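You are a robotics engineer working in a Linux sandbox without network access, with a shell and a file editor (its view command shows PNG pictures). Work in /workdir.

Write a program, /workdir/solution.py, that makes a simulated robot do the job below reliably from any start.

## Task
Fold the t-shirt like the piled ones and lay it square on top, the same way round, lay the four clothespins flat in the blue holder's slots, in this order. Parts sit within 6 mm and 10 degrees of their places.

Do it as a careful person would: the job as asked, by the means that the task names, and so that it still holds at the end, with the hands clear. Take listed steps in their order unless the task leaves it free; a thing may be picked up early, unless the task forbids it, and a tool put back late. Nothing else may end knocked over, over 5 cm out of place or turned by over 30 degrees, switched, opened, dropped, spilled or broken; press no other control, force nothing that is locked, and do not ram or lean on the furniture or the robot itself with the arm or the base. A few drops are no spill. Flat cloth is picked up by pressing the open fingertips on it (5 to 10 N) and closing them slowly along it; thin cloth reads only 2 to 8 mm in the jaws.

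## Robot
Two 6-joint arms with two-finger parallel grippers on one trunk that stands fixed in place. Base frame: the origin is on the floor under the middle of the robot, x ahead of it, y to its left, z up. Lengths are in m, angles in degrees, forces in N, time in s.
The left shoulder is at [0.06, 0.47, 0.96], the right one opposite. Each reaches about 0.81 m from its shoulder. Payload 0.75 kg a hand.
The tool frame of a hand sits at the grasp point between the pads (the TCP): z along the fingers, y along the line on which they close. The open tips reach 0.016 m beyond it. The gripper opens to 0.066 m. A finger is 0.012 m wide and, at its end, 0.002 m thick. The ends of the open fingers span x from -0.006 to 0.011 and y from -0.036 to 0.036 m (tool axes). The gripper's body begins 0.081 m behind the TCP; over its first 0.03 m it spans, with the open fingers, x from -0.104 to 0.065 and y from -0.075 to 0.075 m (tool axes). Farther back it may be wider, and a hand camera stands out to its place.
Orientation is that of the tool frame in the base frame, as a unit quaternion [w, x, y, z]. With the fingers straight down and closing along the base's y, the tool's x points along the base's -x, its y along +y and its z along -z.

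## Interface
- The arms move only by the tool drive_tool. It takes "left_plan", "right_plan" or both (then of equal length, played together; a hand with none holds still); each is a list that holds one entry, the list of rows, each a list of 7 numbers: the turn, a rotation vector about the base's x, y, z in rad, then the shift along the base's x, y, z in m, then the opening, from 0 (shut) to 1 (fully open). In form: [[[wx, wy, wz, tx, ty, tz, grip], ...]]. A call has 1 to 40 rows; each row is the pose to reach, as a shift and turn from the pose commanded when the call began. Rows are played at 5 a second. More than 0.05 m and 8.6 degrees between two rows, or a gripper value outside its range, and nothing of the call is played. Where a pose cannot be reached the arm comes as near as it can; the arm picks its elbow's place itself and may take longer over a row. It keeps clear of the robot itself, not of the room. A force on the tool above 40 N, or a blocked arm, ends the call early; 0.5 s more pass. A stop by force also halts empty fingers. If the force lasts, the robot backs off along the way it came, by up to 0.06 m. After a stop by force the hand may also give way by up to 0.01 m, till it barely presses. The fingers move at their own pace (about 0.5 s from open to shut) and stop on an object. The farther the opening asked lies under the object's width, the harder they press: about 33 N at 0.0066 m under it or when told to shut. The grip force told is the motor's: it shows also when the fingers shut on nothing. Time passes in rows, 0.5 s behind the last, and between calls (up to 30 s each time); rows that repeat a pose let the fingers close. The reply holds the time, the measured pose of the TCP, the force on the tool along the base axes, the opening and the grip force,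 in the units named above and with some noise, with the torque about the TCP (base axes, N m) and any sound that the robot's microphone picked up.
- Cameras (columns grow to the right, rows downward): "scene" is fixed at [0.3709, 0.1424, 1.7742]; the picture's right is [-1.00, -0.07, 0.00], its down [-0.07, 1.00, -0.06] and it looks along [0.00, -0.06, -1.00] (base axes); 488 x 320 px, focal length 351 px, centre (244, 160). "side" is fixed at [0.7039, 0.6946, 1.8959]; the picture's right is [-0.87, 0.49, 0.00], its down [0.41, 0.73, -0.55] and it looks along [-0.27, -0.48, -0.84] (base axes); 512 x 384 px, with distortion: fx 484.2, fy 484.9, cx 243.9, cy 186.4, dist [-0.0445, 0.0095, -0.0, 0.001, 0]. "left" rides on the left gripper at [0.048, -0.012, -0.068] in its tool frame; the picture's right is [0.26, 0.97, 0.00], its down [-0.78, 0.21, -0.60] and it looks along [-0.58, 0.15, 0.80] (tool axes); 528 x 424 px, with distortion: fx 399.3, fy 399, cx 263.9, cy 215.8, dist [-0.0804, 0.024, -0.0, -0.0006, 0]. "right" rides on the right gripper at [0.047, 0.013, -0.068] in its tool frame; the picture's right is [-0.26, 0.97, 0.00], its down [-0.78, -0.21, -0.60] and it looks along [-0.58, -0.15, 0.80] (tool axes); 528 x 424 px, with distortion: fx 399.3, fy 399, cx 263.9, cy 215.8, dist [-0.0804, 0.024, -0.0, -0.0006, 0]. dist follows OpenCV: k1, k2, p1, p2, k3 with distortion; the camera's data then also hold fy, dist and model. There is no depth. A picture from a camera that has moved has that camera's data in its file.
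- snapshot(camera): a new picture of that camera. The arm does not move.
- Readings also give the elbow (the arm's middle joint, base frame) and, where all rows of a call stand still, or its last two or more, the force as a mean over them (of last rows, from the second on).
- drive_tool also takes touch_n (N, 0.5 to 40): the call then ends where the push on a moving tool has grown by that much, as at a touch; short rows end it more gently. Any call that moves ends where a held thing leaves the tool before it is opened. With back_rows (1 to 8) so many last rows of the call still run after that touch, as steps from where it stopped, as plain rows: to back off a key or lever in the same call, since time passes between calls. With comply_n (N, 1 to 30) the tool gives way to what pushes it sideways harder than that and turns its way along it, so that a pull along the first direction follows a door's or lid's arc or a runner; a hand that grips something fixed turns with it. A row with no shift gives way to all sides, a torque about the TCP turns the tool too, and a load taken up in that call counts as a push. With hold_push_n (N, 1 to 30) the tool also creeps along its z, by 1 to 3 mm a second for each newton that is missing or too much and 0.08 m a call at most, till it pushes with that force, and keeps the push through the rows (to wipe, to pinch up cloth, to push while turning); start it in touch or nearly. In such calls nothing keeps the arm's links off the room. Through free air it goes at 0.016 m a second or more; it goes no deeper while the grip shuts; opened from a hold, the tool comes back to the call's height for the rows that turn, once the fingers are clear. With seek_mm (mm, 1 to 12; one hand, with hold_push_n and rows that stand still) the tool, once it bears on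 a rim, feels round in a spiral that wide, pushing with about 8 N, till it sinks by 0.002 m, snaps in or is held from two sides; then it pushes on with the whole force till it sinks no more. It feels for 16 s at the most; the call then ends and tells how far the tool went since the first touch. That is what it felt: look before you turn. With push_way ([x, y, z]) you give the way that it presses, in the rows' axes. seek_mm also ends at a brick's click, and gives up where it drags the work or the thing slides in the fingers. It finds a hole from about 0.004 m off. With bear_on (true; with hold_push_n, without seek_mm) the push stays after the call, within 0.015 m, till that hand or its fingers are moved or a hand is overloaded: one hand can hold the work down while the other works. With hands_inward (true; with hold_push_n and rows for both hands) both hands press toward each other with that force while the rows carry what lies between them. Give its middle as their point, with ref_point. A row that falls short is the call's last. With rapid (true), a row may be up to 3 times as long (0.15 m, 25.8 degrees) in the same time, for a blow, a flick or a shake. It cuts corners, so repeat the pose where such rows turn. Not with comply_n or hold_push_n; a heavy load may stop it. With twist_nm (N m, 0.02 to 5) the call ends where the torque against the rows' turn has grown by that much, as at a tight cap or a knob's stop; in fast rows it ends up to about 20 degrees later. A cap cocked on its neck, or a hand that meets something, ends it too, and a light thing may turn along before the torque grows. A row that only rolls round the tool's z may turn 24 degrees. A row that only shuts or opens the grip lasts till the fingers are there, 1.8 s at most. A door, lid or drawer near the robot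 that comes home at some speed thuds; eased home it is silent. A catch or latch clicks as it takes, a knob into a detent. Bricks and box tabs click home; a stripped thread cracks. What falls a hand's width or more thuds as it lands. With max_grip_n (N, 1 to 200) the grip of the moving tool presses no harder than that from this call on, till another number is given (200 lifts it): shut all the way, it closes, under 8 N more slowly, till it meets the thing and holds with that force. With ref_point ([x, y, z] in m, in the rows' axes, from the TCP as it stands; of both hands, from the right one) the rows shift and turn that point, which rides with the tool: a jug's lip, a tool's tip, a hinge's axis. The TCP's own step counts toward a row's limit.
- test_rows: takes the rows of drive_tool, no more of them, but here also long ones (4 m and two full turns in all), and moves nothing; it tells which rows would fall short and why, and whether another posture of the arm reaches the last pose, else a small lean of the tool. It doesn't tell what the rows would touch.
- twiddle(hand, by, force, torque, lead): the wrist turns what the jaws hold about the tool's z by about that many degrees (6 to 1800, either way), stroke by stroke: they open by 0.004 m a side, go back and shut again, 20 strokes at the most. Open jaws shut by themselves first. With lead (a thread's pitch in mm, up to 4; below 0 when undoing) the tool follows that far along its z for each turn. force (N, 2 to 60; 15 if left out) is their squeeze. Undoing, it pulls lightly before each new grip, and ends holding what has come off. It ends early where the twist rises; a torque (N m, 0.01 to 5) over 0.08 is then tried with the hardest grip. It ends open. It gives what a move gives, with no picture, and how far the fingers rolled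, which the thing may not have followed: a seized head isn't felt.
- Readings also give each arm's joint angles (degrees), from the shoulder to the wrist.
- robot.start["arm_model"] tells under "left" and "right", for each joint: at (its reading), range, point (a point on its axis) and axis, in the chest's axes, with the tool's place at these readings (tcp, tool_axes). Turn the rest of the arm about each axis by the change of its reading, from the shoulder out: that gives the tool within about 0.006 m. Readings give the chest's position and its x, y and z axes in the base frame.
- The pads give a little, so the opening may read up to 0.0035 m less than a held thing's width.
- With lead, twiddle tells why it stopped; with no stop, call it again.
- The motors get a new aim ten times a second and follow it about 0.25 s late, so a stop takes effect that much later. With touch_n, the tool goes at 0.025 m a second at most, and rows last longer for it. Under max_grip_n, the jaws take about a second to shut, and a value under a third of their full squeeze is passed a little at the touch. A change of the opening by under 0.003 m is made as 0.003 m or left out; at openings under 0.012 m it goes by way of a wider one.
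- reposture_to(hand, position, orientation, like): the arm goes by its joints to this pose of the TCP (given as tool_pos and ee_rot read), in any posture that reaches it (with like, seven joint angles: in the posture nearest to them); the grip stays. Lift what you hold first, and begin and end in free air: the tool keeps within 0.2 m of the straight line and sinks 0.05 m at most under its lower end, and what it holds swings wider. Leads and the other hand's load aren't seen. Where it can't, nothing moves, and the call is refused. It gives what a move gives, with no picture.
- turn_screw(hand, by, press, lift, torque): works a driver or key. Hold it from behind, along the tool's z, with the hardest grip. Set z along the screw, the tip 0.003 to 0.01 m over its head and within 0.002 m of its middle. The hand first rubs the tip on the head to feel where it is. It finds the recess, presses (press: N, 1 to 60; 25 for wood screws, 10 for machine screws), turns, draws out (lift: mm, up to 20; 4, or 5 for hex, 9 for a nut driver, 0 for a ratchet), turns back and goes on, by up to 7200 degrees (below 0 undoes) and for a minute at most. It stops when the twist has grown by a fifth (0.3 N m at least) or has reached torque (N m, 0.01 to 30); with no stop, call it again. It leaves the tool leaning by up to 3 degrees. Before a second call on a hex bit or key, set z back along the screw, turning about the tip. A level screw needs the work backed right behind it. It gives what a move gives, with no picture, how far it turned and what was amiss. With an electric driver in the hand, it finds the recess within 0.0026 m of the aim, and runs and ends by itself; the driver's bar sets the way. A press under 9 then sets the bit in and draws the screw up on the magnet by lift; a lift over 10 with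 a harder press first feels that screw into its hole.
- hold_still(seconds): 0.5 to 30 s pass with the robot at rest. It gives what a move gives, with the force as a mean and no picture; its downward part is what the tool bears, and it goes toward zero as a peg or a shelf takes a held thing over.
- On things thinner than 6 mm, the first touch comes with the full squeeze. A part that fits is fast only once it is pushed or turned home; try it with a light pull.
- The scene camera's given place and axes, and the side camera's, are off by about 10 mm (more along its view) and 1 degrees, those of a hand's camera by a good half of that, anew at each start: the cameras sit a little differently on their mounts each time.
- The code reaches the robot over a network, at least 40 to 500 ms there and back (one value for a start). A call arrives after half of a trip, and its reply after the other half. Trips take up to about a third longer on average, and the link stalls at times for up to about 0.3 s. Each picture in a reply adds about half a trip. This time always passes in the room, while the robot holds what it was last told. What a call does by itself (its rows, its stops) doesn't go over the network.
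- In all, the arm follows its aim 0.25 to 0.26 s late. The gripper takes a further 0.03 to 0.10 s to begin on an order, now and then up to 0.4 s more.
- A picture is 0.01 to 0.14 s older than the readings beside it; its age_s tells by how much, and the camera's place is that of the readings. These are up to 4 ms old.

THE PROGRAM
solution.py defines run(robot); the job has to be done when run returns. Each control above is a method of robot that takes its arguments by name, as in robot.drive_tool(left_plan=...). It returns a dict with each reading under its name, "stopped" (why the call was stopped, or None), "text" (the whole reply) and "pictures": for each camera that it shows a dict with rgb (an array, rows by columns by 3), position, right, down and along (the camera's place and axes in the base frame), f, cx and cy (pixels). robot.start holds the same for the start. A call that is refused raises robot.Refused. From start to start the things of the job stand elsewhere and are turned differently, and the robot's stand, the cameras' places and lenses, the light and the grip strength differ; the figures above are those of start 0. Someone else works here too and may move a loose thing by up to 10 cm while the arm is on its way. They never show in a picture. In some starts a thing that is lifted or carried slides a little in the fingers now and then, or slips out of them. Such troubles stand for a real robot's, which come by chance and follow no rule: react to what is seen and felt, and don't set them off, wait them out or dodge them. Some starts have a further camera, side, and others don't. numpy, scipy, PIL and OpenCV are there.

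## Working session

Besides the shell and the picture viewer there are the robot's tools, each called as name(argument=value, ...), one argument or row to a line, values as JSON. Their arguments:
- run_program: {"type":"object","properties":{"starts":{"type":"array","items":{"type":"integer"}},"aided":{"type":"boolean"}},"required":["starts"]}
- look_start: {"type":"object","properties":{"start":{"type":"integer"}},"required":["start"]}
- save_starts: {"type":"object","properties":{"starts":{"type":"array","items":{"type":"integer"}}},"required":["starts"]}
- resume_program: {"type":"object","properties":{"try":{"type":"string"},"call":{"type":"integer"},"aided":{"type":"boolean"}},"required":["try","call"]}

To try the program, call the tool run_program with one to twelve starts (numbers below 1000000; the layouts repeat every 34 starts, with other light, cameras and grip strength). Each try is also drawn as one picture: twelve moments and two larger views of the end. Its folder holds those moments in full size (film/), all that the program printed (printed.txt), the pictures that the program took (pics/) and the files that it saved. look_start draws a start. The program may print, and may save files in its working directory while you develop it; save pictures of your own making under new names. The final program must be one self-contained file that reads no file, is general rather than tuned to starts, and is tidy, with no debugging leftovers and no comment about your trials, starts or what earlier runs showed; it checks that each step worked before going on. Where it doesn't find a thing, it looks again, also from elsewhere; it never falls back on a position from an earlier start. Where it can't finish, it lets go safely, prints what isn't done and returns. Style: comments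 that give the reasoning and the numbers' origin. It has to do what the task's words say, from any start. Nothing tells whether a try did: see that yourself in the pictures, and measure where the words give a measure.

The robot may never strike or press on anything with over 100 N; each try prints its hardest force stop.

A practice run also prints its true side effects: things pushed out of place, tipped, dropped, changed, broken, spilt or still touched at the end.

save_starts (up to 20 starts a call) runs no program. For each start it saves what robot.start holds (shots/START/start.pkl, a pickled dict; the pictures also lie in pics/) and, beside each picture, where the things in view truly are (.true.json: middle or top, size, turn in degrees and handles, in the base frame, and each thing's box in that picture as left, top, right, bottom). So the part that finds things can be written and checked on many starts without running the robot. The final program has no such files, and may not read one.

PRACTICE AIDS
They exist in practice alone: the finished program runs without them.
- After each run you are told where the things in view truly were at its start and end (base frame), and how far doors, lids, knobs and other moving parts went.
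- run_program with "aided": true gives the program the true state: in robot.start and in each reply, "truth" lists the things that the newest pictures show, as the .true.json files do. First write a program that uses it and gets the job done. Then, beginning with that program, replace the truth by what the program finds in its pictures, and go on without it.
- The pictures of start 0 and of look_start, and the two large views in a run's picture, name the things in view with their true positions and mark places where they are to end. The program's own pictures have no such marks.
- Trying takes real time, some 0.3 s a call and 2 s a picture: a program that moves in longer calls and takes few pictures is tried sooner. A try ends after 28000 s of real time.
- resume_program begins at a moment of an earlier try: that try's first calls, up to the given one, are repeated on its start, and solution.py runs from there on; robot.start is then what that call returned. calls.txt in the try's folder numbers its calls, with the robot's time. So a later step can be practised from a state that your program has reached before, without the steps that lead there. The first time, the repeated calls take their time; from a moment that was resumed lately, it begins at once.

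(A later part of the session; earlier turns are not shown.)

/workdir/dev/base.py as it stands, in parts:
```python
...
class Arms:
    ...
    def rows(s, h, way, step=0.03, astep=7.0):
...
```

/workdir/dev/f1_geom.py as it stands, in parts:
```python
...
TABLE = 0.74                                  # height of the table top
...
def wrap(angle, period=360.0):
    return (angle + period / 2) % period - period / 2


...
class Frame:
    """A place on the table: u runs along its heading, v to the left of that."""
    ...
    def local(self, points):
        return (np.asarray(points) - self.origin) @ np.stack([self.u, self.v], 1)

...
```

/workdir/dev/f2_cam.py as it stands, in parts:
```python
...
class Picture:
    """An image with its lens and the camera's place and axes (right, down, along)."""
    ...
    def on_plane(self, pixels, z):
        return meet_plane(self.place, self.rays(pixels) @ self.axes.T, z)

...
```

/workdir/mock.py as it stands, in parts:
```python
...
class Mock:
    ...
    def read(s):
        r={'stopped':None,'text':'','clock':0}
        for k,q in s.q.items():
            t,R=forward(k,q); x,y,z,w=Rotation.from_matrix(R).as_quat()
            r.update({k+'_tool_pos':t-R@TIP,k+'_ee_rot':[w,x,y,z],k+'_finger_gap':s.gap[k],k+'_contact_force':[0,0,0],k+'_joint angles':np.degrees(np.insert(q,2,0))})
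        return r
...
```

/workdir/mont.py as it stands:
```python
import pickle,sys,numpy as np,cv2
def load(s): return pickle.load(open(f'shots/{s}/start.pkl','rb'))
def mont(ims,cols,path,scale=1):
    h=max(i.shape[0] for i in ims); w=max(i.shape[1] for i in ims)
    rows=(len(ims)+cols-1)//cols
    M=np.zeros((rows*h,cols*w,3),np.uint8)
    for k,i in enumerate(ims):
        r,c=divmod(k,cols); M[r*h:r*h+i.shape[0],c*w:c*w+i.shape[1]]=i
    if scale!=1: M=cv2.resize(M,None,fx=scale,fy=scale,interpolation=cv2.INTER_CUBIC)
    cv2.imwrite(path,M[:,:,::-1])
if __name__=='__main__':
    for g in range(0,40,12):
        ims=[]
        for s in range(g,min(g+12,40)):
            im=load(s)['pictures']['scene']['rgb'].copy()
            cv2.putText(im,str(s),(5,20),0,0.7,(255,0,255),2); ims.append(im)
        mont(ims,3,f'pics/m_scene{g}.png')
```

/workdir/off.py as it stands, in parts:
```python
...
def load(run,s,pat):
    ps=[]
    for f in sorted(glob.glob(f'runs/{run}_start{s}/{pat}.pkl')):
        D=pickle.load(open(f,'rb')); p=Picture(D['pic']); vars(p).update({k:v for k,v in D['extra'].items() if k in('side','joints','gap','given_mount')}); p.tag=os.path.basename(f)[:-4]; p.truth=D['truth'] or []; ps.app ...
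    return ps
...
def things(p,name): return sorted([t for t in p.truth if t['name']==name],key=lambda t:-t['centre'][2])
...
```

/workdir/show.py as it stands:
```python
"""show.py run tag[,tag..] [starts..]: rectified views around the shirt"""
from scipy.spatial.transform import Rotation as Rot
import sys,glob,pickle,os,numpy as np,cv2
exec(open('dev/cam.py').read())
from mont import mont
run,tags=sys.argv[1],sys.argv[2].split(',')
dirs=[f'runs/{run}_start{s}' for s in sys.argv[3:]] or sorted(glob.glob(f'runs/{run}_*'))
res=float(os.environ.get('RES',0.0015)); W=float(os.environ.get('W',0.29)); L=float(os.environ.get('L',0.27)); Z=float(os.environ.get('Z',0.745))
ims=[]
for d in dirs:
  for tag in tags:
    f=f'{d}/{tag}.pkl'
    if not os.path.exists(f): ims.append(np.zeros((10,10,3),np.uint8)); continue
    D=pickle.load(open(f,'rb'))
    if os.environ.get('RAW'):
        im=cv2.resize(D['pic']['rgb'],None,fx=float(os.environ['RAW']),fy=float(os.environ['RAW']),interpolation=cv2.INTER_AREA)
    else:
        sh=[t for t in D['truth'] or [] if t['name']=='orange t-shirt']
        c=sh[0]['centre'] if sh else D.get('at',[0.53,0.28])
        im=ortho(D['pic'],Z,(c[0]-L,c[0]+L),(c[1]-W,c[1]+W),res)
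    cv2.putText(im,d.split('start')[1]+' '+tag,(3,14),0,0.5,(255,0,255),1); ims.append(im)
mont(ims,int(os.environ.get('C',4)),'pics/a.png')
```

View /workdir/pics/f0.png

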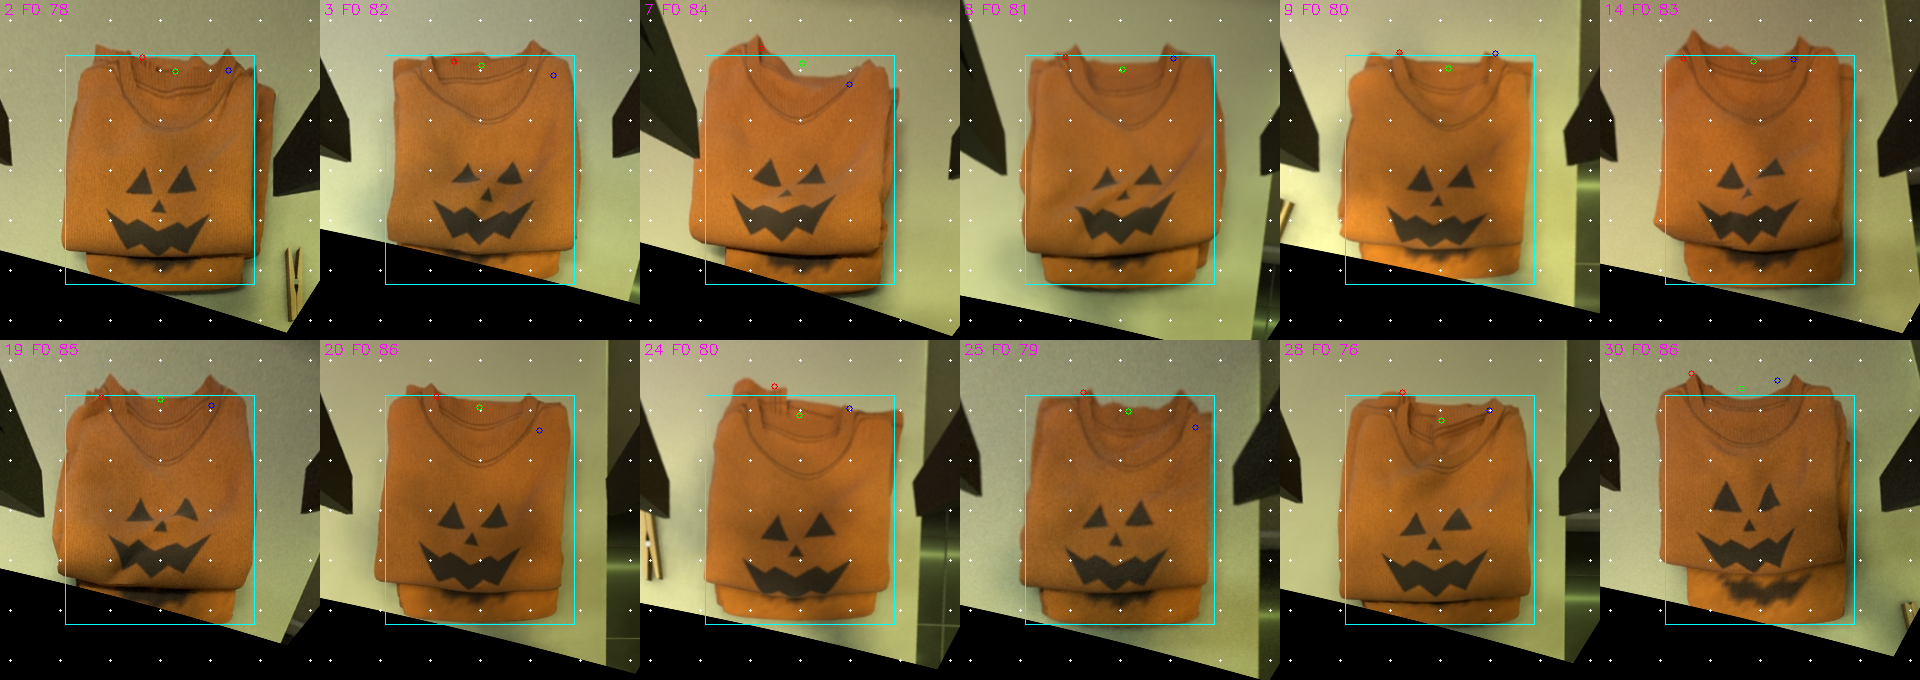

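View /workdir/pics/t0.png

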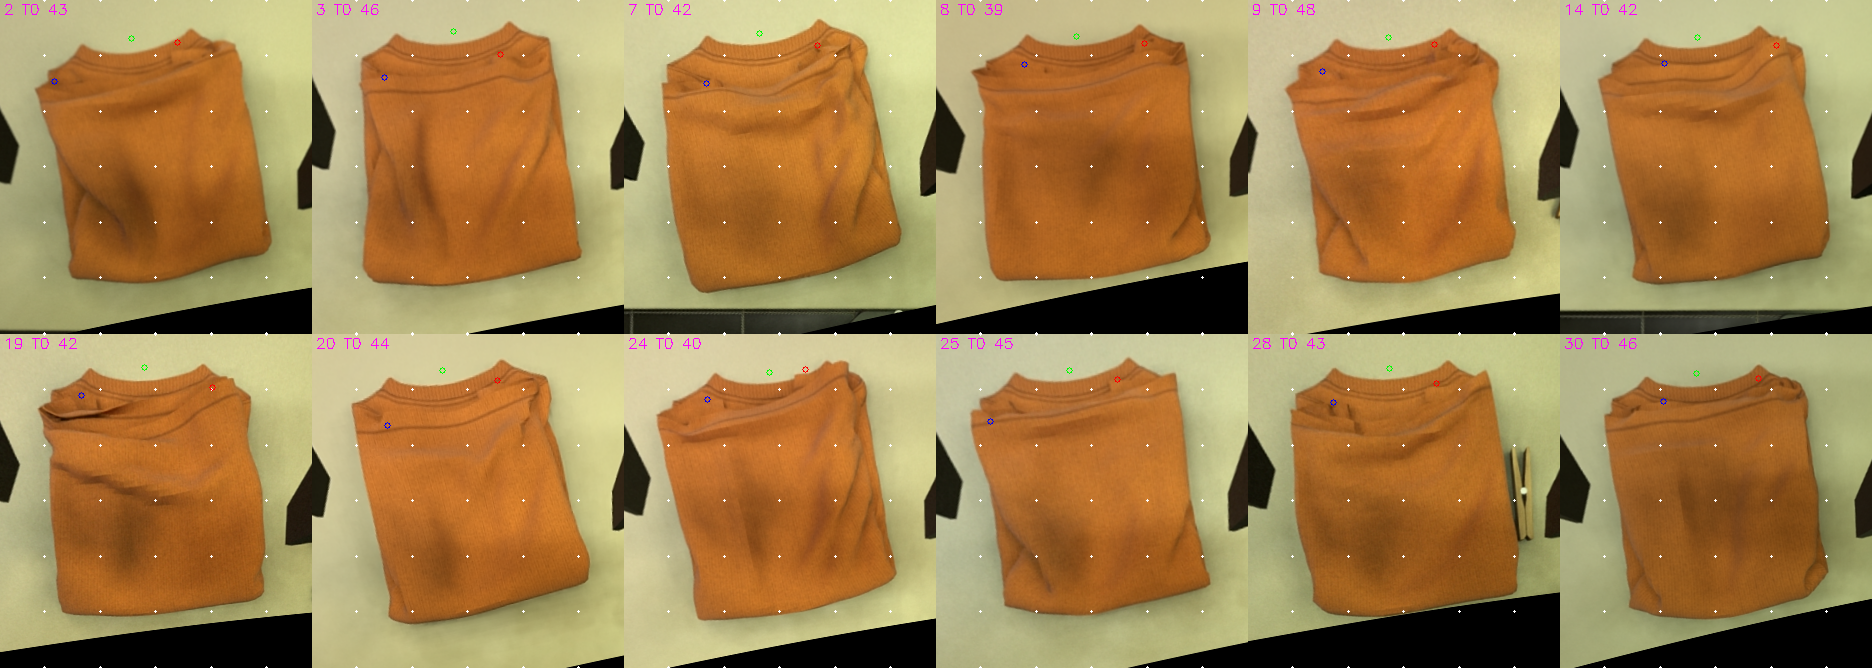

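```bash
cd /workdir; cat rect.py; cat dev/dbg.py; ls runs/031_start28 runs/031_start28/* | head -120
```

```text
"""rect.py run tag[,tag] [starts]: pictures rectified round the true shirt (or picture middle), 2 cm grid ticks; env Z, H(half), RES, C, YAW"""
exec(open('off.py').read())
run,tags=sys.argv[1],sys.argv[2].split(',')
dirs=[f'runs/{run}_start{s}' for s in sys.argv[3:]] or sorted(glob.glob(f'runs/{run}_*'))
E=lambda k,d: float(os.environ.get(k,d)); res,H,Z=E('RES',0.001),E('H',0.15),E('Z',0.015); W=E('W',H); ims=[]
for d in dirs:
  for tag in tags:
    if not os.path.exists(f'{d}/{tag}.pkl'): ims.append(np.zeros((10,10,3),np.uint8)); continue
    D=pickle.load(open(f'{d}/{tag}.pkl','rb')); p=Picture(D['pic']); p.truth=D['truth'] or []
    sh=things(p,'orange t-shirt'); pl=things(p,'folded orange t-shirt')
    F=frame_at(sh[0]['centre'] if sh else D['at'],E('YAW',0))
    if os.environ.get('PILE') and pl: F=Frame(*pl[0]['centre'][:2],wrap(pl[0]['yaw']+90))
    u=np.arange(H,-H,-res); v=np.arange(W,-W,-res); im=p.sample(p.rgb,F(u[:,None,None],v[:,None],Z)).clip(0,255).astype(np.uint8)
    px=lambda q:(int((W-q[1])/res),int((H-q[0])/res))
    for a in np.arange(-.3,.301,.05):
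      for b in np.arange(-.3,.301,.05): cv2.circle(im,px((a,b)),1,(255,255,255),-1)
    if os.environ.get('PILE'): cv2.rectangle(im,px((.1145,.0945)),px((-.1145,-.0945)),(0,255,255),1)
    if sh:
      for q,c in zip(sh[0]['own_corners'][:2]+[sh[0]['neck']],[(255,0,0),(0,0,255),(0,255,0)]): cv2.circle(im,px(F.local(np.array(q))),3,c,1)
    cv2.putText(im,d.split('start')[1]+' '+tag+(f" {round((sh[0]['top_z']-TABLE)*1000)}" if sh else ''),(3,14),0,0.5,(255,0,255),1); ims.append(im)
mont(ims,int(E('C',6)),'pics/a.png')
import pickle, time, traceback
LOG = open('log.txt', 'w')
np.set_printoptions(suppress=True, linewidth=170, precision=4, legacy='1.25')
def log(*a): print(*a, file=LOG, flush=True)
TRUTH = [None]; COUNT = [0]; JOINTS = []
def thing(name):
    return [t for t in TRUTH[0] or [] if t['name'] == name]
def true_frame(truth):
    sh = [t for t in truth if t['name'] == 'orange t-shirt'][0]
    oc = np.array(sh['own_corners']); o = (oc[0] + oc[1]) / 2
    return Frame(o[0], o[1], heading_of(np.array(sh['neck']) - o))
def err(a, b, per=360):
    return None if a is None or b is None else (*(b.local(a.origin) * 1000).round(1).tolist(), float(round(wrap(a.yaw - b.yaw, per), 1)))
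def tf(t): return Frame(*t['centre'][:2], t['yaw'])
def report(S, tag):
    sh = thing('orange t-shirt')
    if not sh: return
    sh = sh[0]
    log('>>', tag, [tuple(int(round(1000 * x)) for x in [*S.local(np.array(p)), p[2] - TABLE]) for p in sh['own_corners'] + [sh['neck']]], sh['lies_open'], round((sh['top_z'] - TABLE) * 1000))
def keep(p, tag, at=None):
    pic = dict(rgb=p.rgb, f=p.K[0, 0], fy=p.K[1, 1], cx=p.K[0, 2], cy=p.K[1, 2], dist=p.dist, position=p.place, right=p.axes[:, 0], down=p.axes[:, 1], along=p.axes[:, 2])
    pickle.dump(dict(pic=pic, truth=TRUTH[0], at=at, extra={k: v for k, v in vars(p).items() if k not in ('rgb', 'kinds', 'pins')}), open(f'{tag}.pkl', 'wb'))
    return p
def fixed(robot, cam, tag):
    if cam not in robot.start['pictures']: cam = 'scene'
    r = robot.snapshot(camera=cam); TRUTH[0] = r.get('truth'); return keep(Picture(r['pictures'][cam]), tag)
def show(arm, tag, S=None):
    r = arm.reading; tip = arm.tip
    if S is not None: tip = np.r_[S.local(tip), tip[2] - TABLE]
    log(f"{tag} t={r['clock']} {arm.side[0]} tip={(tip*1000).round(1)} z={arm.axes[:,2].round(2)} q={np.degrees(arm.joints).round()} F={arm.force} gap={arm.gap} {(r.get('stopped') or '')[:70]}")
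STAGE = ['s']
def stage(name): STAGE[0] = name; COUNT[0] = 0; log('==', name)
_look = Arm.look
def look(self):
    p = _look(self); TRUTH[0] = self.reading.get('truth'); tag = f'{STAGE[0]}{COUNT[0]}'; COUNT[0] += 1
    log('  pic', tag, self.side); return keep(p, tag, p.on_plane([[264, 130]], TABLE)[0])
Arm.look = look
_move = move
def move(ways, *a, **k):
    before = {arm: (arm.joints, arm.slack.copy(), arm.tip) for arm in ways}
    ok = _move(ways, *a, **k)
    for arm, way in ways.items():
        miss = np.linalg.norm(arm.tip - way[-1][0]); text = arm.reading['text'].split('\n')
        goal = inverse(arm.side, *way[-1], arm.joints + arm.offsets) - arm.offsets
        JOINTS.append(dict(side=arm.side, q0=before[arm][0], s0=before[arm][1], goal=goal, q=arm.joints, s=arm.slack.copy(), n=len(way), opt=k, ok=ok, d=way[-1][0] - before[arm][2], miss=arm.tip - way[-1][0], F=arm.force))
        if miss > 0.02 or not ok: log('   SHORT', arm.side, round(miss, 3), way[-1][0].round(3), (arm.reading['stopped'] or '')[:90], [l[:5] + l[55:170] for l in text if 'short' in l][:1])
    return ok
def guarded(job):
    def run(robot):
        try: job(robot)
        except Exception as e: log(traceback.format_exc()); print('ERR', repr(e)[:200])
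        pickle.dump(JOINTS, open('joints.pkl', 'wb'))
    return run
runs/031_start28/C0.pkl
runs/031_start28/C1.pkl
runs/031_start28/C10.pkl
runs/031_start28/C2.pkl
runs/031_start28/C3.pkl
runs/031_start28/C4.pkl
runs/031_start28/C5.pkl
runs/031_start28/C6.pkl
runs/031_start28/C7.pkl
runs/031_start28/C8.pkl
runs/031_start28/C9.pkl
runs/031_start28/D0.pkl
runs/031_start28/D1.pkl
runs/031_start28/E0.pkl
runs/031_start28/E1.pkl
runs/031_start28/F0.pkl
runs/031_start28/F1.pkl
runs/031_start28/H0.pkl
runs/031_start28/H1.pkl
runs/031_start28/H2.pkl
runs/031_start28/H3.pkl
runs/031_start28/Hdown.pkl
runs/031_start28/Htop.pkl
runs/031_start28/K0.pkl
runs/031_start28/K1.pkl
runs/031_start28/L0.pkl
runs/031_start28/L1.pkl
runs/031_start28/L2.pkl
runs/031_start28/L3.pkl
runs/031_start28/Lcorner.pkl
runs/031_start28/Lcuff.pkl
runs/031_start28/M0.pkl
runs/031_start28/M1.pkl
runs/031_start28/M2.pkl
runs/031_start28/M3.pkl
runs/031_start28/P0.pkl
runs/031_start28/P1.pkl
runs/031_start28/P2.pkl
runs/031_start28/P3.pkl
runs/031_start28/P4.pkl
runs/031_start28/P5.pkl
runs/031_start28/P6.pkl
runs/031_start28/P7.pkl
runs/031_start28/P8.pkl
runs/031_start28/R0.pkl
runs/031_start28/R1.pkl
runs/031_start28/R2.pkl
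runs/031_start28/R3.pkl
runs/031_start28/Rcorner.pkl
runs/031_start28/Rcuff.pkl
runs/031_start28/S0.pkl
runs/031_start28/S1.pkl
runs/031_start28/S2.pkl
runs/031_start28/S3.pkl
runs/031_start28/S4.pkl
runs/031_start28/T0.pkl
runs/031_start28/T1.pkl
runs/031_start28/W0.pkl
runs/031_start28/W1.pkl
runs/031_start28/W2.pkl
runs/031_start28/W3.pkl
runs/031_start28/Y0.pkl
runs/031_start28/Y1.pkl
runs/031_start28/Y2.pkl
runs/031_start28/Yhung.pkl
runs/031_start28/Ylaid.pkl
runs/031_start28/calls.txt
runs/031_start28/film.png
runs/031_start28/joints.pkl
runs/031_start28/log.txt
runs/031_start28/printed.txt
runs/031_start28/solution.py

runs/031_start28:
C0.pkl
C1.pkl
C10.pkl
C2.pkl
C3.pkl
C4.pkl
C5.pkl
C6.pkl
C7.pkl
C8.pkl
C9.pkl
D0.pkl
D1.pkl
E0.pkl
E1.pkl
F0.pkl
F1.pkl
H0.pkl
H1.pkl
H2.pkl
H3.pkl
Hdown.pkl
Htop.pkl
K0.pkl
K1.pkl
L0.pkl
L1.pkl
L2.pkl
L3.pkl
Lcorner.pkl
Lcuff.pkl
M0.pkl
M1.pkl
M2.pkl
M3.pkl
P0.pkl
P1.pkl
P2.pkl
P3.pkl
P4.pkl
P5.pkl
P6.pkl
P7.pkl
P8.pkl
R0.pkl
R1.pkl
```

```bash
cd /workdir; python3 - <<'E'
import pickle
for tag in ('T0','F0'):
  D=pickle.load(open(f'runs/031_start28/{tag}.pkl','rb'))
  for t in D['truth']:
    if 'shirt' in t['name']: print(tag,t)
E
PILE=1 H=0.17 W=0.16 RES=0.0007 Z=0.042 C=4 python3 rect.py 031 M2,F0 28 24 20 9
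```

```text
T0 {'name': 'orange t-shirt', 'centre': [0.443, 0.148, 0.752], 'corners': [[0.353, 0.233, 0.747], [0.363, 0.044, 0.749], [0.556, 0.071, 0.75], [0.544, 0.25, 0.748]], 'top_z': 0.783, 'own_corners': [[0.548, 0.118, 0.748], [0.531, 0.211, 0.752], [0.477, 0.095, 0.748], [0.459, 0.206, 0.75]], 'lies_open': 0.28, 'neck': [0.562, 0.161, 0.742]}
F0 {'name': 'orange t-shirt', 'centre': [0.644, -0.197, 0.793], 'corners': [[0.557, -0.291, 0.797], [0.757, -0.282, 0.779], [0.765, -0.114, 0.776], [0.553, -0.102, 0.796]], 'top_z': 0.816, 'own_corners': [[0.76, -0.164, 0.794], [0.742, -0.251, 0.799], [0.653, -0.144, 0.799], [0.62, -0.238, 0.799]], 'lies_open': 0.28, 'neck': [0.732, -0.203, 0.805]}
F0 {'name': 'folded orange t-shirt', 'centre': [0.642, -0.202, 0.771], 'size': [0.189, 0.229, 0.021], 'yaw': -90.0, 'tilt': 0, 'foot_top_z': [0.761, 0.782]}
F0 {'name': 'folded orange t-shirt', 'centre': [0.651, -0.199, 0.75], 'size': [0.189, 0.229, 0.021], 'yaw': -92.0, 'tilt': 0, 'foot_top_z': [0.738, 0.762]}
```

View /workdir/pics/a.png

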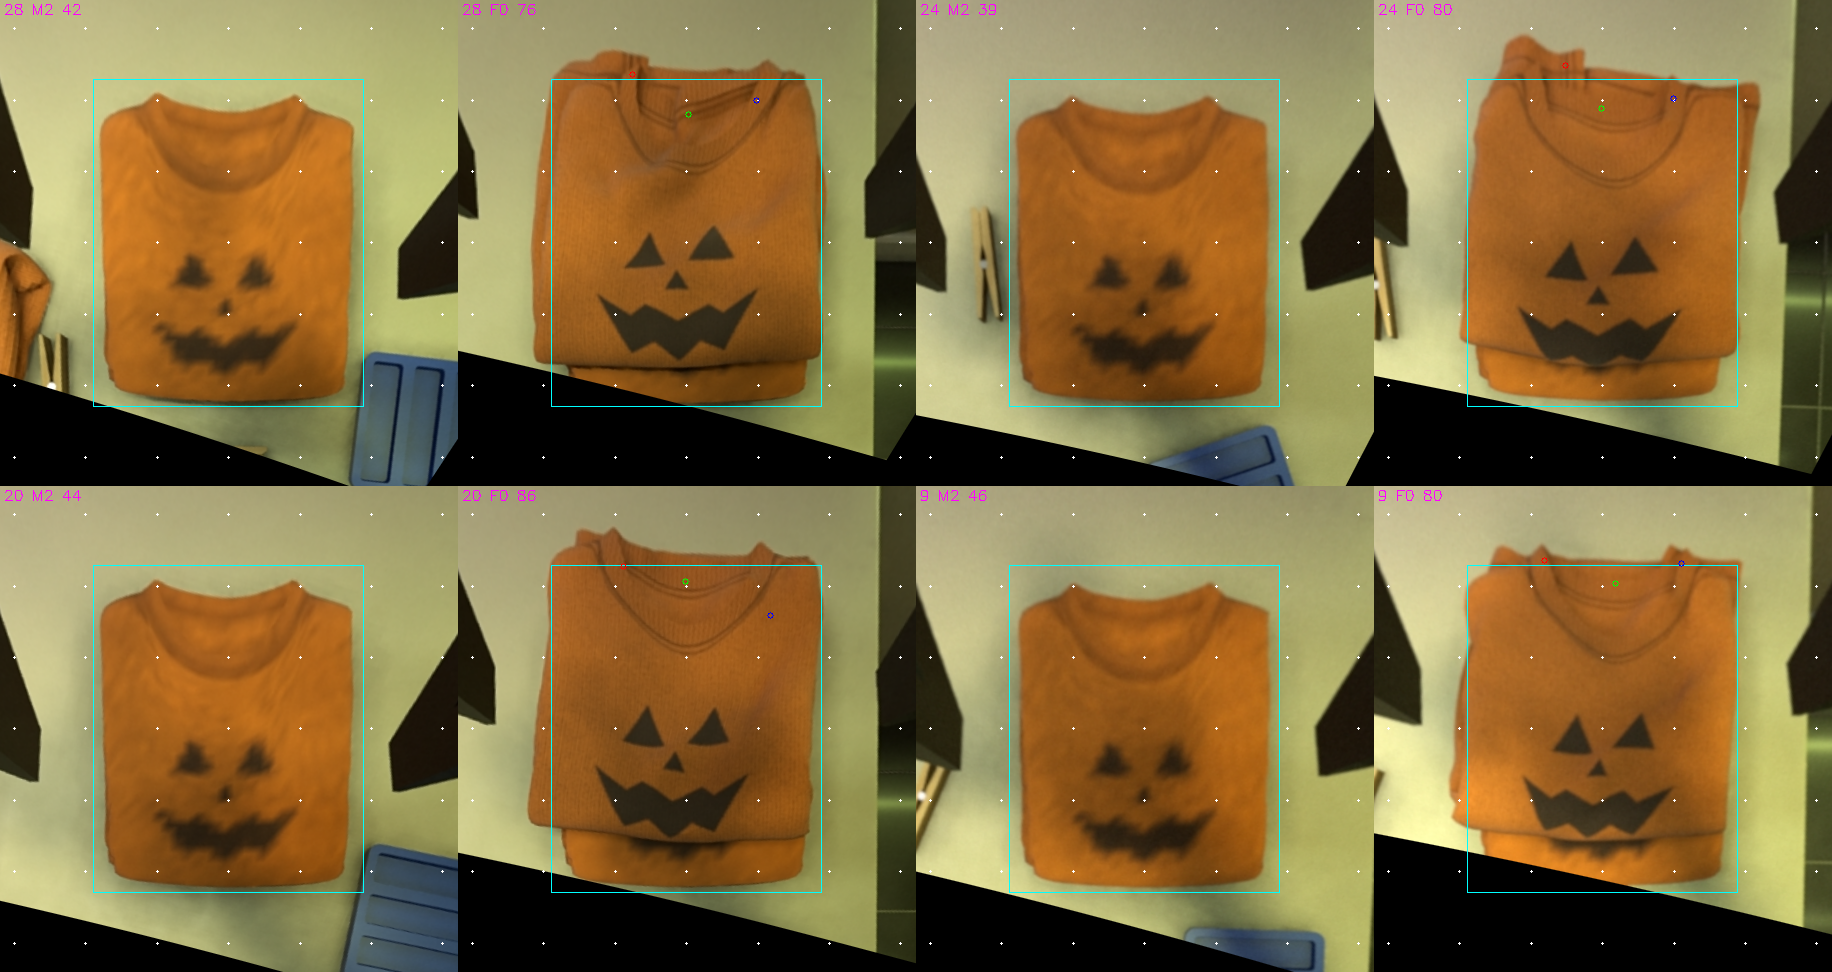

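```bash
cd /workdir; cat > ev.py <<'E'
"""ev.py run tag starts: true corners of the laid shirt in the true pile's frame, and the extent of the orange in the picture"""
exec(open('off.py').read())
run,tag=sys.argv[1:3]; rows=[]
for s in sys.argv[3:]:
    f=f'runs/{run}_start{s}/{tag}.pkl'
    if not os.path.exists(f): print(s,'none'); continue
    D=pickle.load(open(f,'rb')); p=Picture(D['pic']); p.truth=D['truth'] or []
    sh=things(p,'orange t-shirt')[0]; pl=sorted(things(p,'folded orange t-shirt'),key=lambda t:-t['centre'][2])
    if not pl: print(s,'no pile'); continue
    F=Frame(*pl[0]['centre'][:2],wrap(pl[0]['yaw']+90))
    c=np.array([F.local(np.array(q)) for q in sh['corners']])*1000
    near=c[np.argsort(c[:,0])[:2]]; far=c[np.argsort(c[:,0])[2:]]
    near=near[np.argsort(-near[:,1])]; far=far[np.argsort(-far[:,1])]
    rim=F.local(p.on_plane(p.rim('cloth'),TABLE+0.052))*1000; rim=rim[(abs(rim)<170).all(1)]
    neck=F.local(np.array(sh['neck']))*1000; hem=np.mean([F.local(np.array(q))[0] for q in sh['own_corners'][:2]])*1000
    row=[*near.ravel(),*far.ravel(),*neck,hem,rim[:,0].max(),rim[:,1].max(),rim[:,1].min(),(sh['top_z']-TABLE)*1000]; rows.append(row)
    fmt='near L(%4.0f %4.0f) R(%4.0f %4.0f) far L(%4.0f %4.0f) R(%4.0f %4.0f) neck(%4.0f %4.0f) hem %4.0f | seen far %4.0f left %4.0f right %4.0f | top %3.0f'
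    print('%6s'%s,fmt%tuple(row),'len %3.0f'%(rim[:,0].max()-near[:,0].mean()))
print('  mean',fmt%tuple(np.mean(rows,0))); print('    sd',fmt%tuple(np.std(rows,0)))
E
A="2 3 7 8 9 14 19 20 24 25 28 30"; python3 ev.py 031 E0 $A; python3 ev.py 031 F0 $A; for s in $A; do echo -n "$s: "; sed -n '/== H/,/== T/p' runs/031_start$s/log.txt | grep fit | cut -c1-70; done; grep -h "pinch" runs/031_start*/log.txt | grep -c False
```

```text
     2 near L( -78   98) R( -75  -93) far L( 134   74) R( 105  -91) neck(  94  -12) hem  102 | seen far  130 left  102 right -118 | top  79 len 207
     3 near L( -77   97) R( -85  -90) far L( 110   89) R( 118  -72) neck( 101    6) hem   99 | seen far  131 left  102 right  -94 | top  83 len 212
     7 near L( -62  112) R( -80  -77) far L( 129   77) R(  96 -102) neck( 107   -3) hem  104 | seen far  140 left  116 right -101 | top  85 len 211
     8 near L( -88   95) R( -71  -94) far L( 120   93) R( 119  -88) neck( 101    7) hem  110 | seen far  131 left  101 right -105 | top  81 len 210
     9 near L( -66  105) R( -74  -81) far L( 129   77) R( 116  -96) neck( 101   -5) hem  117 | seen far  124 left  106 right  -94 | top  79 len 194
    14 near L( -59  102) R( -70  -81) far L( 130   73) R( 103  -96) neck( 106    6) hem  109 | seen far  146 left  114 right  -96 | top  85 len 211
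    19 near L( -74  105) R( -72  -85) far L( 130   74) R( 116  -85) neck( 109    9) hem  105 | seen far  144 left  112 right  -95 | top  79 len 216
    20 near L( -69  105) R( -79  -83) far L( 131   73) R( 114  -77) neck( 102    1) hem   96 | seen far  131 left  108 right  -91 | top  84 len 205
    24 near L( -71   98) R( -82  -85) far L( 135   69) R(  98 -100) neck(  95    6) hem  113 | seen far  140 left  101 right -104 | top  80 len 217
    25 near L( -76  104) R( -80  -86) far L( 122   85) R( 102  -93) neck(  95   -7) hem   97 | seen far  122 left  104 right  -94 | top  79 len 200
    28 near L( -87  101) R( -86  -89) far L( 122   91) R( 114  -81) neck(  88   -6) hem  107 | seen far  125 left  108 right  -95 | top  77 len 212
    30 near L( -50  104) R( -56  -82) far L( 135   93) R( 128  -77) neck( 116   19) hem  128 | seen far  140 left  109 right  -90 | top  85 len 192
  mean near L( -71  102) R( -76  -85) far L( 127   81) R( 111  -88) neck( 101    2) hem  107 | seen far  134 left  107 right  -98 | top  81
    sd near L(  11    4) R(   8    5) far L(   7    8) R(   9    9) neck(   7    8) hem    9 | seen far    8 left    5 right    8 | top   3
     2 near L( -76  100) R( -77  -89) far L( 138   72) R( 111  -93) neck(  98  -15) hem  106 | seen far  133 left  102 right -117 | top  78 len 210
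     3 near L( -74   92) R( -84  -91) far L( 112   88) R( 121  -76) neck( 104   -1) hem  101 | seen far  135 left   95 right -102 | top  82 len 214
     7 near L( -64  112) R( -79  -76) far L( 127   78) R(  98 -101) neck( 106   -2) hem  104 | seen far  144 left  115 right -101 | top  84 len 216
     8 near L( -82   94) R( -71  -94) far L( 121   93) R( 120  -93) neck( 100   -2) hem  112 | seen far  133 left  103 right -109 | top  81 len 210
     9 near L( -64  100) R( -72  -84) far L( 128   78) R( 117  -98) neck( 102   -9) hem  117 | seen far  123 left  105 right  -94 | top  80 len 191
    14 near L( -60   96) R( -66  -79) far L( 130   73) R( 106  -96) neck( 108    6) hem  111 | seen far  148 left  111 right  -96 | top  83 len 211
    19 near L( -67   99) R( -74  -86) far L( 129   76) R( 118  -86) neck( 111   -0) hem  108 | seen far  144 left  110 right -100 | top  85 len 215
    20 near L( -71  103) R( -78  -83) far L( 130   75) R( 109  -82) neck( 103    1) hem   97 | seen far  133 left  108 right  -92 | top  86 len 207
    24 near L( -71   98) R( -80  -87) far L( 134   67) R( 100 -105) neck(  94    1) hem  113 | seen far  138 left   98 right -106 | top  80 len 214
    25 near L( -74  103) R( -76  -85) far L( 122   86) R( 106  -94) neck(  99   -8) hem  100 | seen far  127 left  103 right  -93 | top  79 len 202
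    28 near L( -89  100) R( -85  -89) far L( 123   88) R( 115  -80) neck(  90   -1) hem  109 | seen far  126 left  105 right  -95 | top  76 len 213
    30 near L( -47  104) R( -48  -80) far L( 128   99) R( 130  -81) neck( 121   19) hem  133 | seen far  142 left  108 right  -90 | top  86 len 190
  mean near L( -70  100) R( -74  -85) far L( 127   81) R( 113  -90) neck( 103   -1) hem  109 | seen far  136 left  105 right -100 | top  82
    sd near L(  10    5) R(   9    5) far L(   6    9) R(   9    9) neck(   8    8) hem    9 | seen far    8 left    5 right    7 | top   3
2:   fit (-7.6, 14.2, 4.0) [449. 192.] 0.32 [0.555 0.176] 6.9
3:   fit (-5.1, 11.5, 6.4) [449. 192.] 0.34 [0.549 0.177] 7.4
7:   fit (-11.8, 21.9, 8.0) [449. 192.] 0.29 [0.543 0.188] 8.8
8:   fit (-3.1, 15.6, 7.3) [449. 192.] 0.28 [0.561 0.18 ] 7.4
9:   fit (-8.0, 16.1, 5.4) [449. 192.] 0.37 [0.555 0.173] 6.3
14:   fit (-10.2, 21.3, 3.4) [449. 192.] 0.25 [0.546 0.184] 5.5
19:   fit (-11.4, 5.3, 1.8) [449. 192.] 0.29 [0.552 0.169] 3.0
20:   fit (-3.2, 19.8, 5.9) [449. 192.] 0.3 [0.56  0.169] 8.7
24:   fit (-9.2, 23.4, 5.7) [449. 192.] 0.29 [0.544 0.185] 6.8
25:   fit (-11.0, 12.0, 6.8) [449. 192.] 0.33 [0.551 0.17 ] 9.1
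28:   fit (-11.0, 0.4, 2.9) [449. 192.] 0.34 [0.556 0.159] 5.4
30:   fit (-12.0, 22.7, 8.9) [449. 192.] 0.23 [0.54  0.191] 9.2
0
```

```bash
cd /workdir; A="2 3 7 8 9 14 19 20 24 25 28 30"; for s in $A; do echo "$s: $(sed -n '/== Y/,/== B/p' runs/031_start$s/log.txt | grep -E "^laid|^pinch|believed|>> Ylaid" | sed -E 's/t=[0-9.]+ //; s/ z=.*gap=/ gap /; s/.*believed/believed/; s/ lower.*//; s/ +/ /g' | tr '\n' '|')"; done; C=6 RAW=0.6 python3 show.py 031 Ylaid,E1 3 8 19 20 24 28
```

```text
2: pinch True l tip=[52.7 -4.8 12.6] gap 0.0066 |pinch True r tip=[47.6 6.4 11.7] gap 0.0086 |>> Ylaid [(31, 41, 88), (47, -71, 87), (1, 54, 67), (10, -38, 59), (34, -4, 70)] 0.2 99|laid l tip=[45.7 71.4 76.2] gap 0.0062 |laid r tip=[ 45.9 -73.8 75.1] gap 0.0082 |believed (-2.0, -0.9, -0.4)|
3: pinch True l tip=[52.2 -1.4 9.5] gap 0.0076 |pinch True r tip=[49.7 5.4 11.9] gap 0.008 |>> Ylaid [(40, 40, 91), (50, -68, 82), (-6, 40, 70), (-6, -48, 50), (41, -4, 76)] 0.21 100|laid l tip=[52.2 78.5 76.9] gap 0.0065 |laid r tip=[ 50. -72.3 79.4] gap 0.0072 |believed (2.8, 1.9, 0.8)|
7: pinch True l tip=[52.9 -2.8 10.3] gap 0.007 |pinch True r tip=[48.8 6.3 11.3] gap 0.009 |>> Ylaid [(34, 56, 88), (52, -51, 82), (21, 58, 53), (5, -24, 47), (40, 3, 72)] 0.21 102|laid l tip=[50.5 75.4 75.3] gap 0.0061 |laid r tip=[ 49.8 -71.7 74.7] gap 0.0086 |believed (-1.9, 0.9, -0.6)|
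8: pinch True l tip=[53.5 -4.4 13.2] gap 0.0082 |pinch True r tip=[52.1 6.2 11.7] gap 0.0071 |>> Ylaid [(30, 72, 91), (36, -58, 82), (7, 46, 63), (-6, -37, 47), (31, -1, 71)] 0.2 109|laid l tip=[42.7 73.1 77.9] gap 0.0075 |laid r tip=[ 46.5 -72.2 74.8] gap 0.0071 |believed (3.3, -3.4, 1.9)|
9: pinch True l tip=[54.4 -3. 13.6] gap 0.0081 |pinch True r tip=[46.2 5.5 12.7] gap 0.0085 |>> Ylaid [(23, 48, 85), (48, -60, 92), (16, 57, 55), (25, -31, 49), (37, 4, 72)] 0.2 111|laid l tip=[45.6 75.1 75.4] gap 0.0074 |laid r tip=[ 48.9 -71.3 76.2] gap 0.0078 |believed (1.7, 1.4, 0.2)|
14: pinch True l tip=[53.6 -2.4 13.5] gap 0.0077 |pinch True r tip=[46.6 4.4 12.5] gap 0.0084 |>> Ylaid [(31, 75, 90), (35, -40, 94), (18, 56, 58), (15, -45, 52), (37, 3, 71)] 0.18 110|laid l tip=[46.5 69.9 75.1] gap 0.007 |laid r tip=[ 51.1 -67.4 80.2] gap 0.0084 |believed (0.6, 2.4, 0.0)|
19: pinch True l tip=[53.7 -2.4 14.2] gap 0.0075 |pinch True r tip=[48.7 8.6 14. ] gap 0.0086 |>> Ylaid [(40, 64, 94), (41, -56, 86), (9, 55, 56), (11, -30, 46), (37, 1, 67)] 0.21 107|laid l tip=[46.7 69.9 75.9] gap 0.0068 |laid r tip=[ 47.7 -63.2 75.3] gap 0.0078 |believed (0.5, 1.4, 0.6)|
20: pinch True l tip=[53.4 -1. 11.4] gap 0.0062 |pinch True r tip=[50.2 1.1 10. ] gap 0.0078 |>> Ylaid [(40, 50, 81), (50, -61, 69), (20, 54, 56), (3, -42, 52), (36, -2, 76)] 0.2 102|laid l tip=[48.8 76.7 76.2] gap 0.0048 |laid r tip=[ 47.8 -76.9 73.9] gap 0.0073 |believed (2.2, 1.9, 0.0)|
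24: pinch True l tip=[53.2 -1.3 11.2] gap 0.007 |pinch True r tip=[44.8 4.8 12.4] gap 0.0089 |>> Ylaid [(17, 57, 75), (30, -49, 91), (8, 53, 60), (7, -44, 54), (29, 11, 74)] 0.19 108|laid l tip=[41.4 75.3 78.7] gap 0.0065 |laid r tip=[ 43.3 -72.4 74.5] gap 0.0084 |believed (1.8, 1.2, 0.2)|
25: pinch True l tip=[52.9 -1.6 12.3] gap 0.007 |pinch True r tip=[43.9 7.4 12.5] gap 0.0086 |>> Ylaid [(26, 48, 83), (47, -75, 75), (8, 58, 63), (4, -39, 55), (33, -2, 73)] 0.19 103|laid l tip=[44.2 76.3 76.3] gap 0.0065 |laid r tip=[ 44.3 -70.6 73.8] gap 0.0081 |believed (1.8, 0.5, 0.1)|
28: pinch True l tip=[42.4 -2.8 12.2] gap 0.0085 |pinch True r tip=[37.6 7.6 10.4] gap 0.0076 |>> Ylaid [(34, 43, 83), (48, -55, 92), (11, 55, 63), (-25, -40, 60), (36, -2, 72)] 0.21 101|laid l tip=[48.9 75.1 76.4] gap 0.0069 |laid r tip=[ 48.2 -70.7 75.4] gap 0.0071 |believed (1.6, 2.2, -0.5)|
30: pinch True l tip=[52.2 -1.7 13.2] gap 0.0075 |pinch True r tip=[45.4 8.6 11.8] gap 0.0075 |>> Ylaid [(36, 70, 95), (42, -34, 109), (11, 60, 72), (41, -36, 54), (38, 0, 83)] 0.18 118|laid l tip=[44.9 76.3 86.5] gap 0.007 |laid r tip=[ 45.9 -69.1 87.5] gap 0.0075 |believed (-2.0, 0.1, -0.5)|
```

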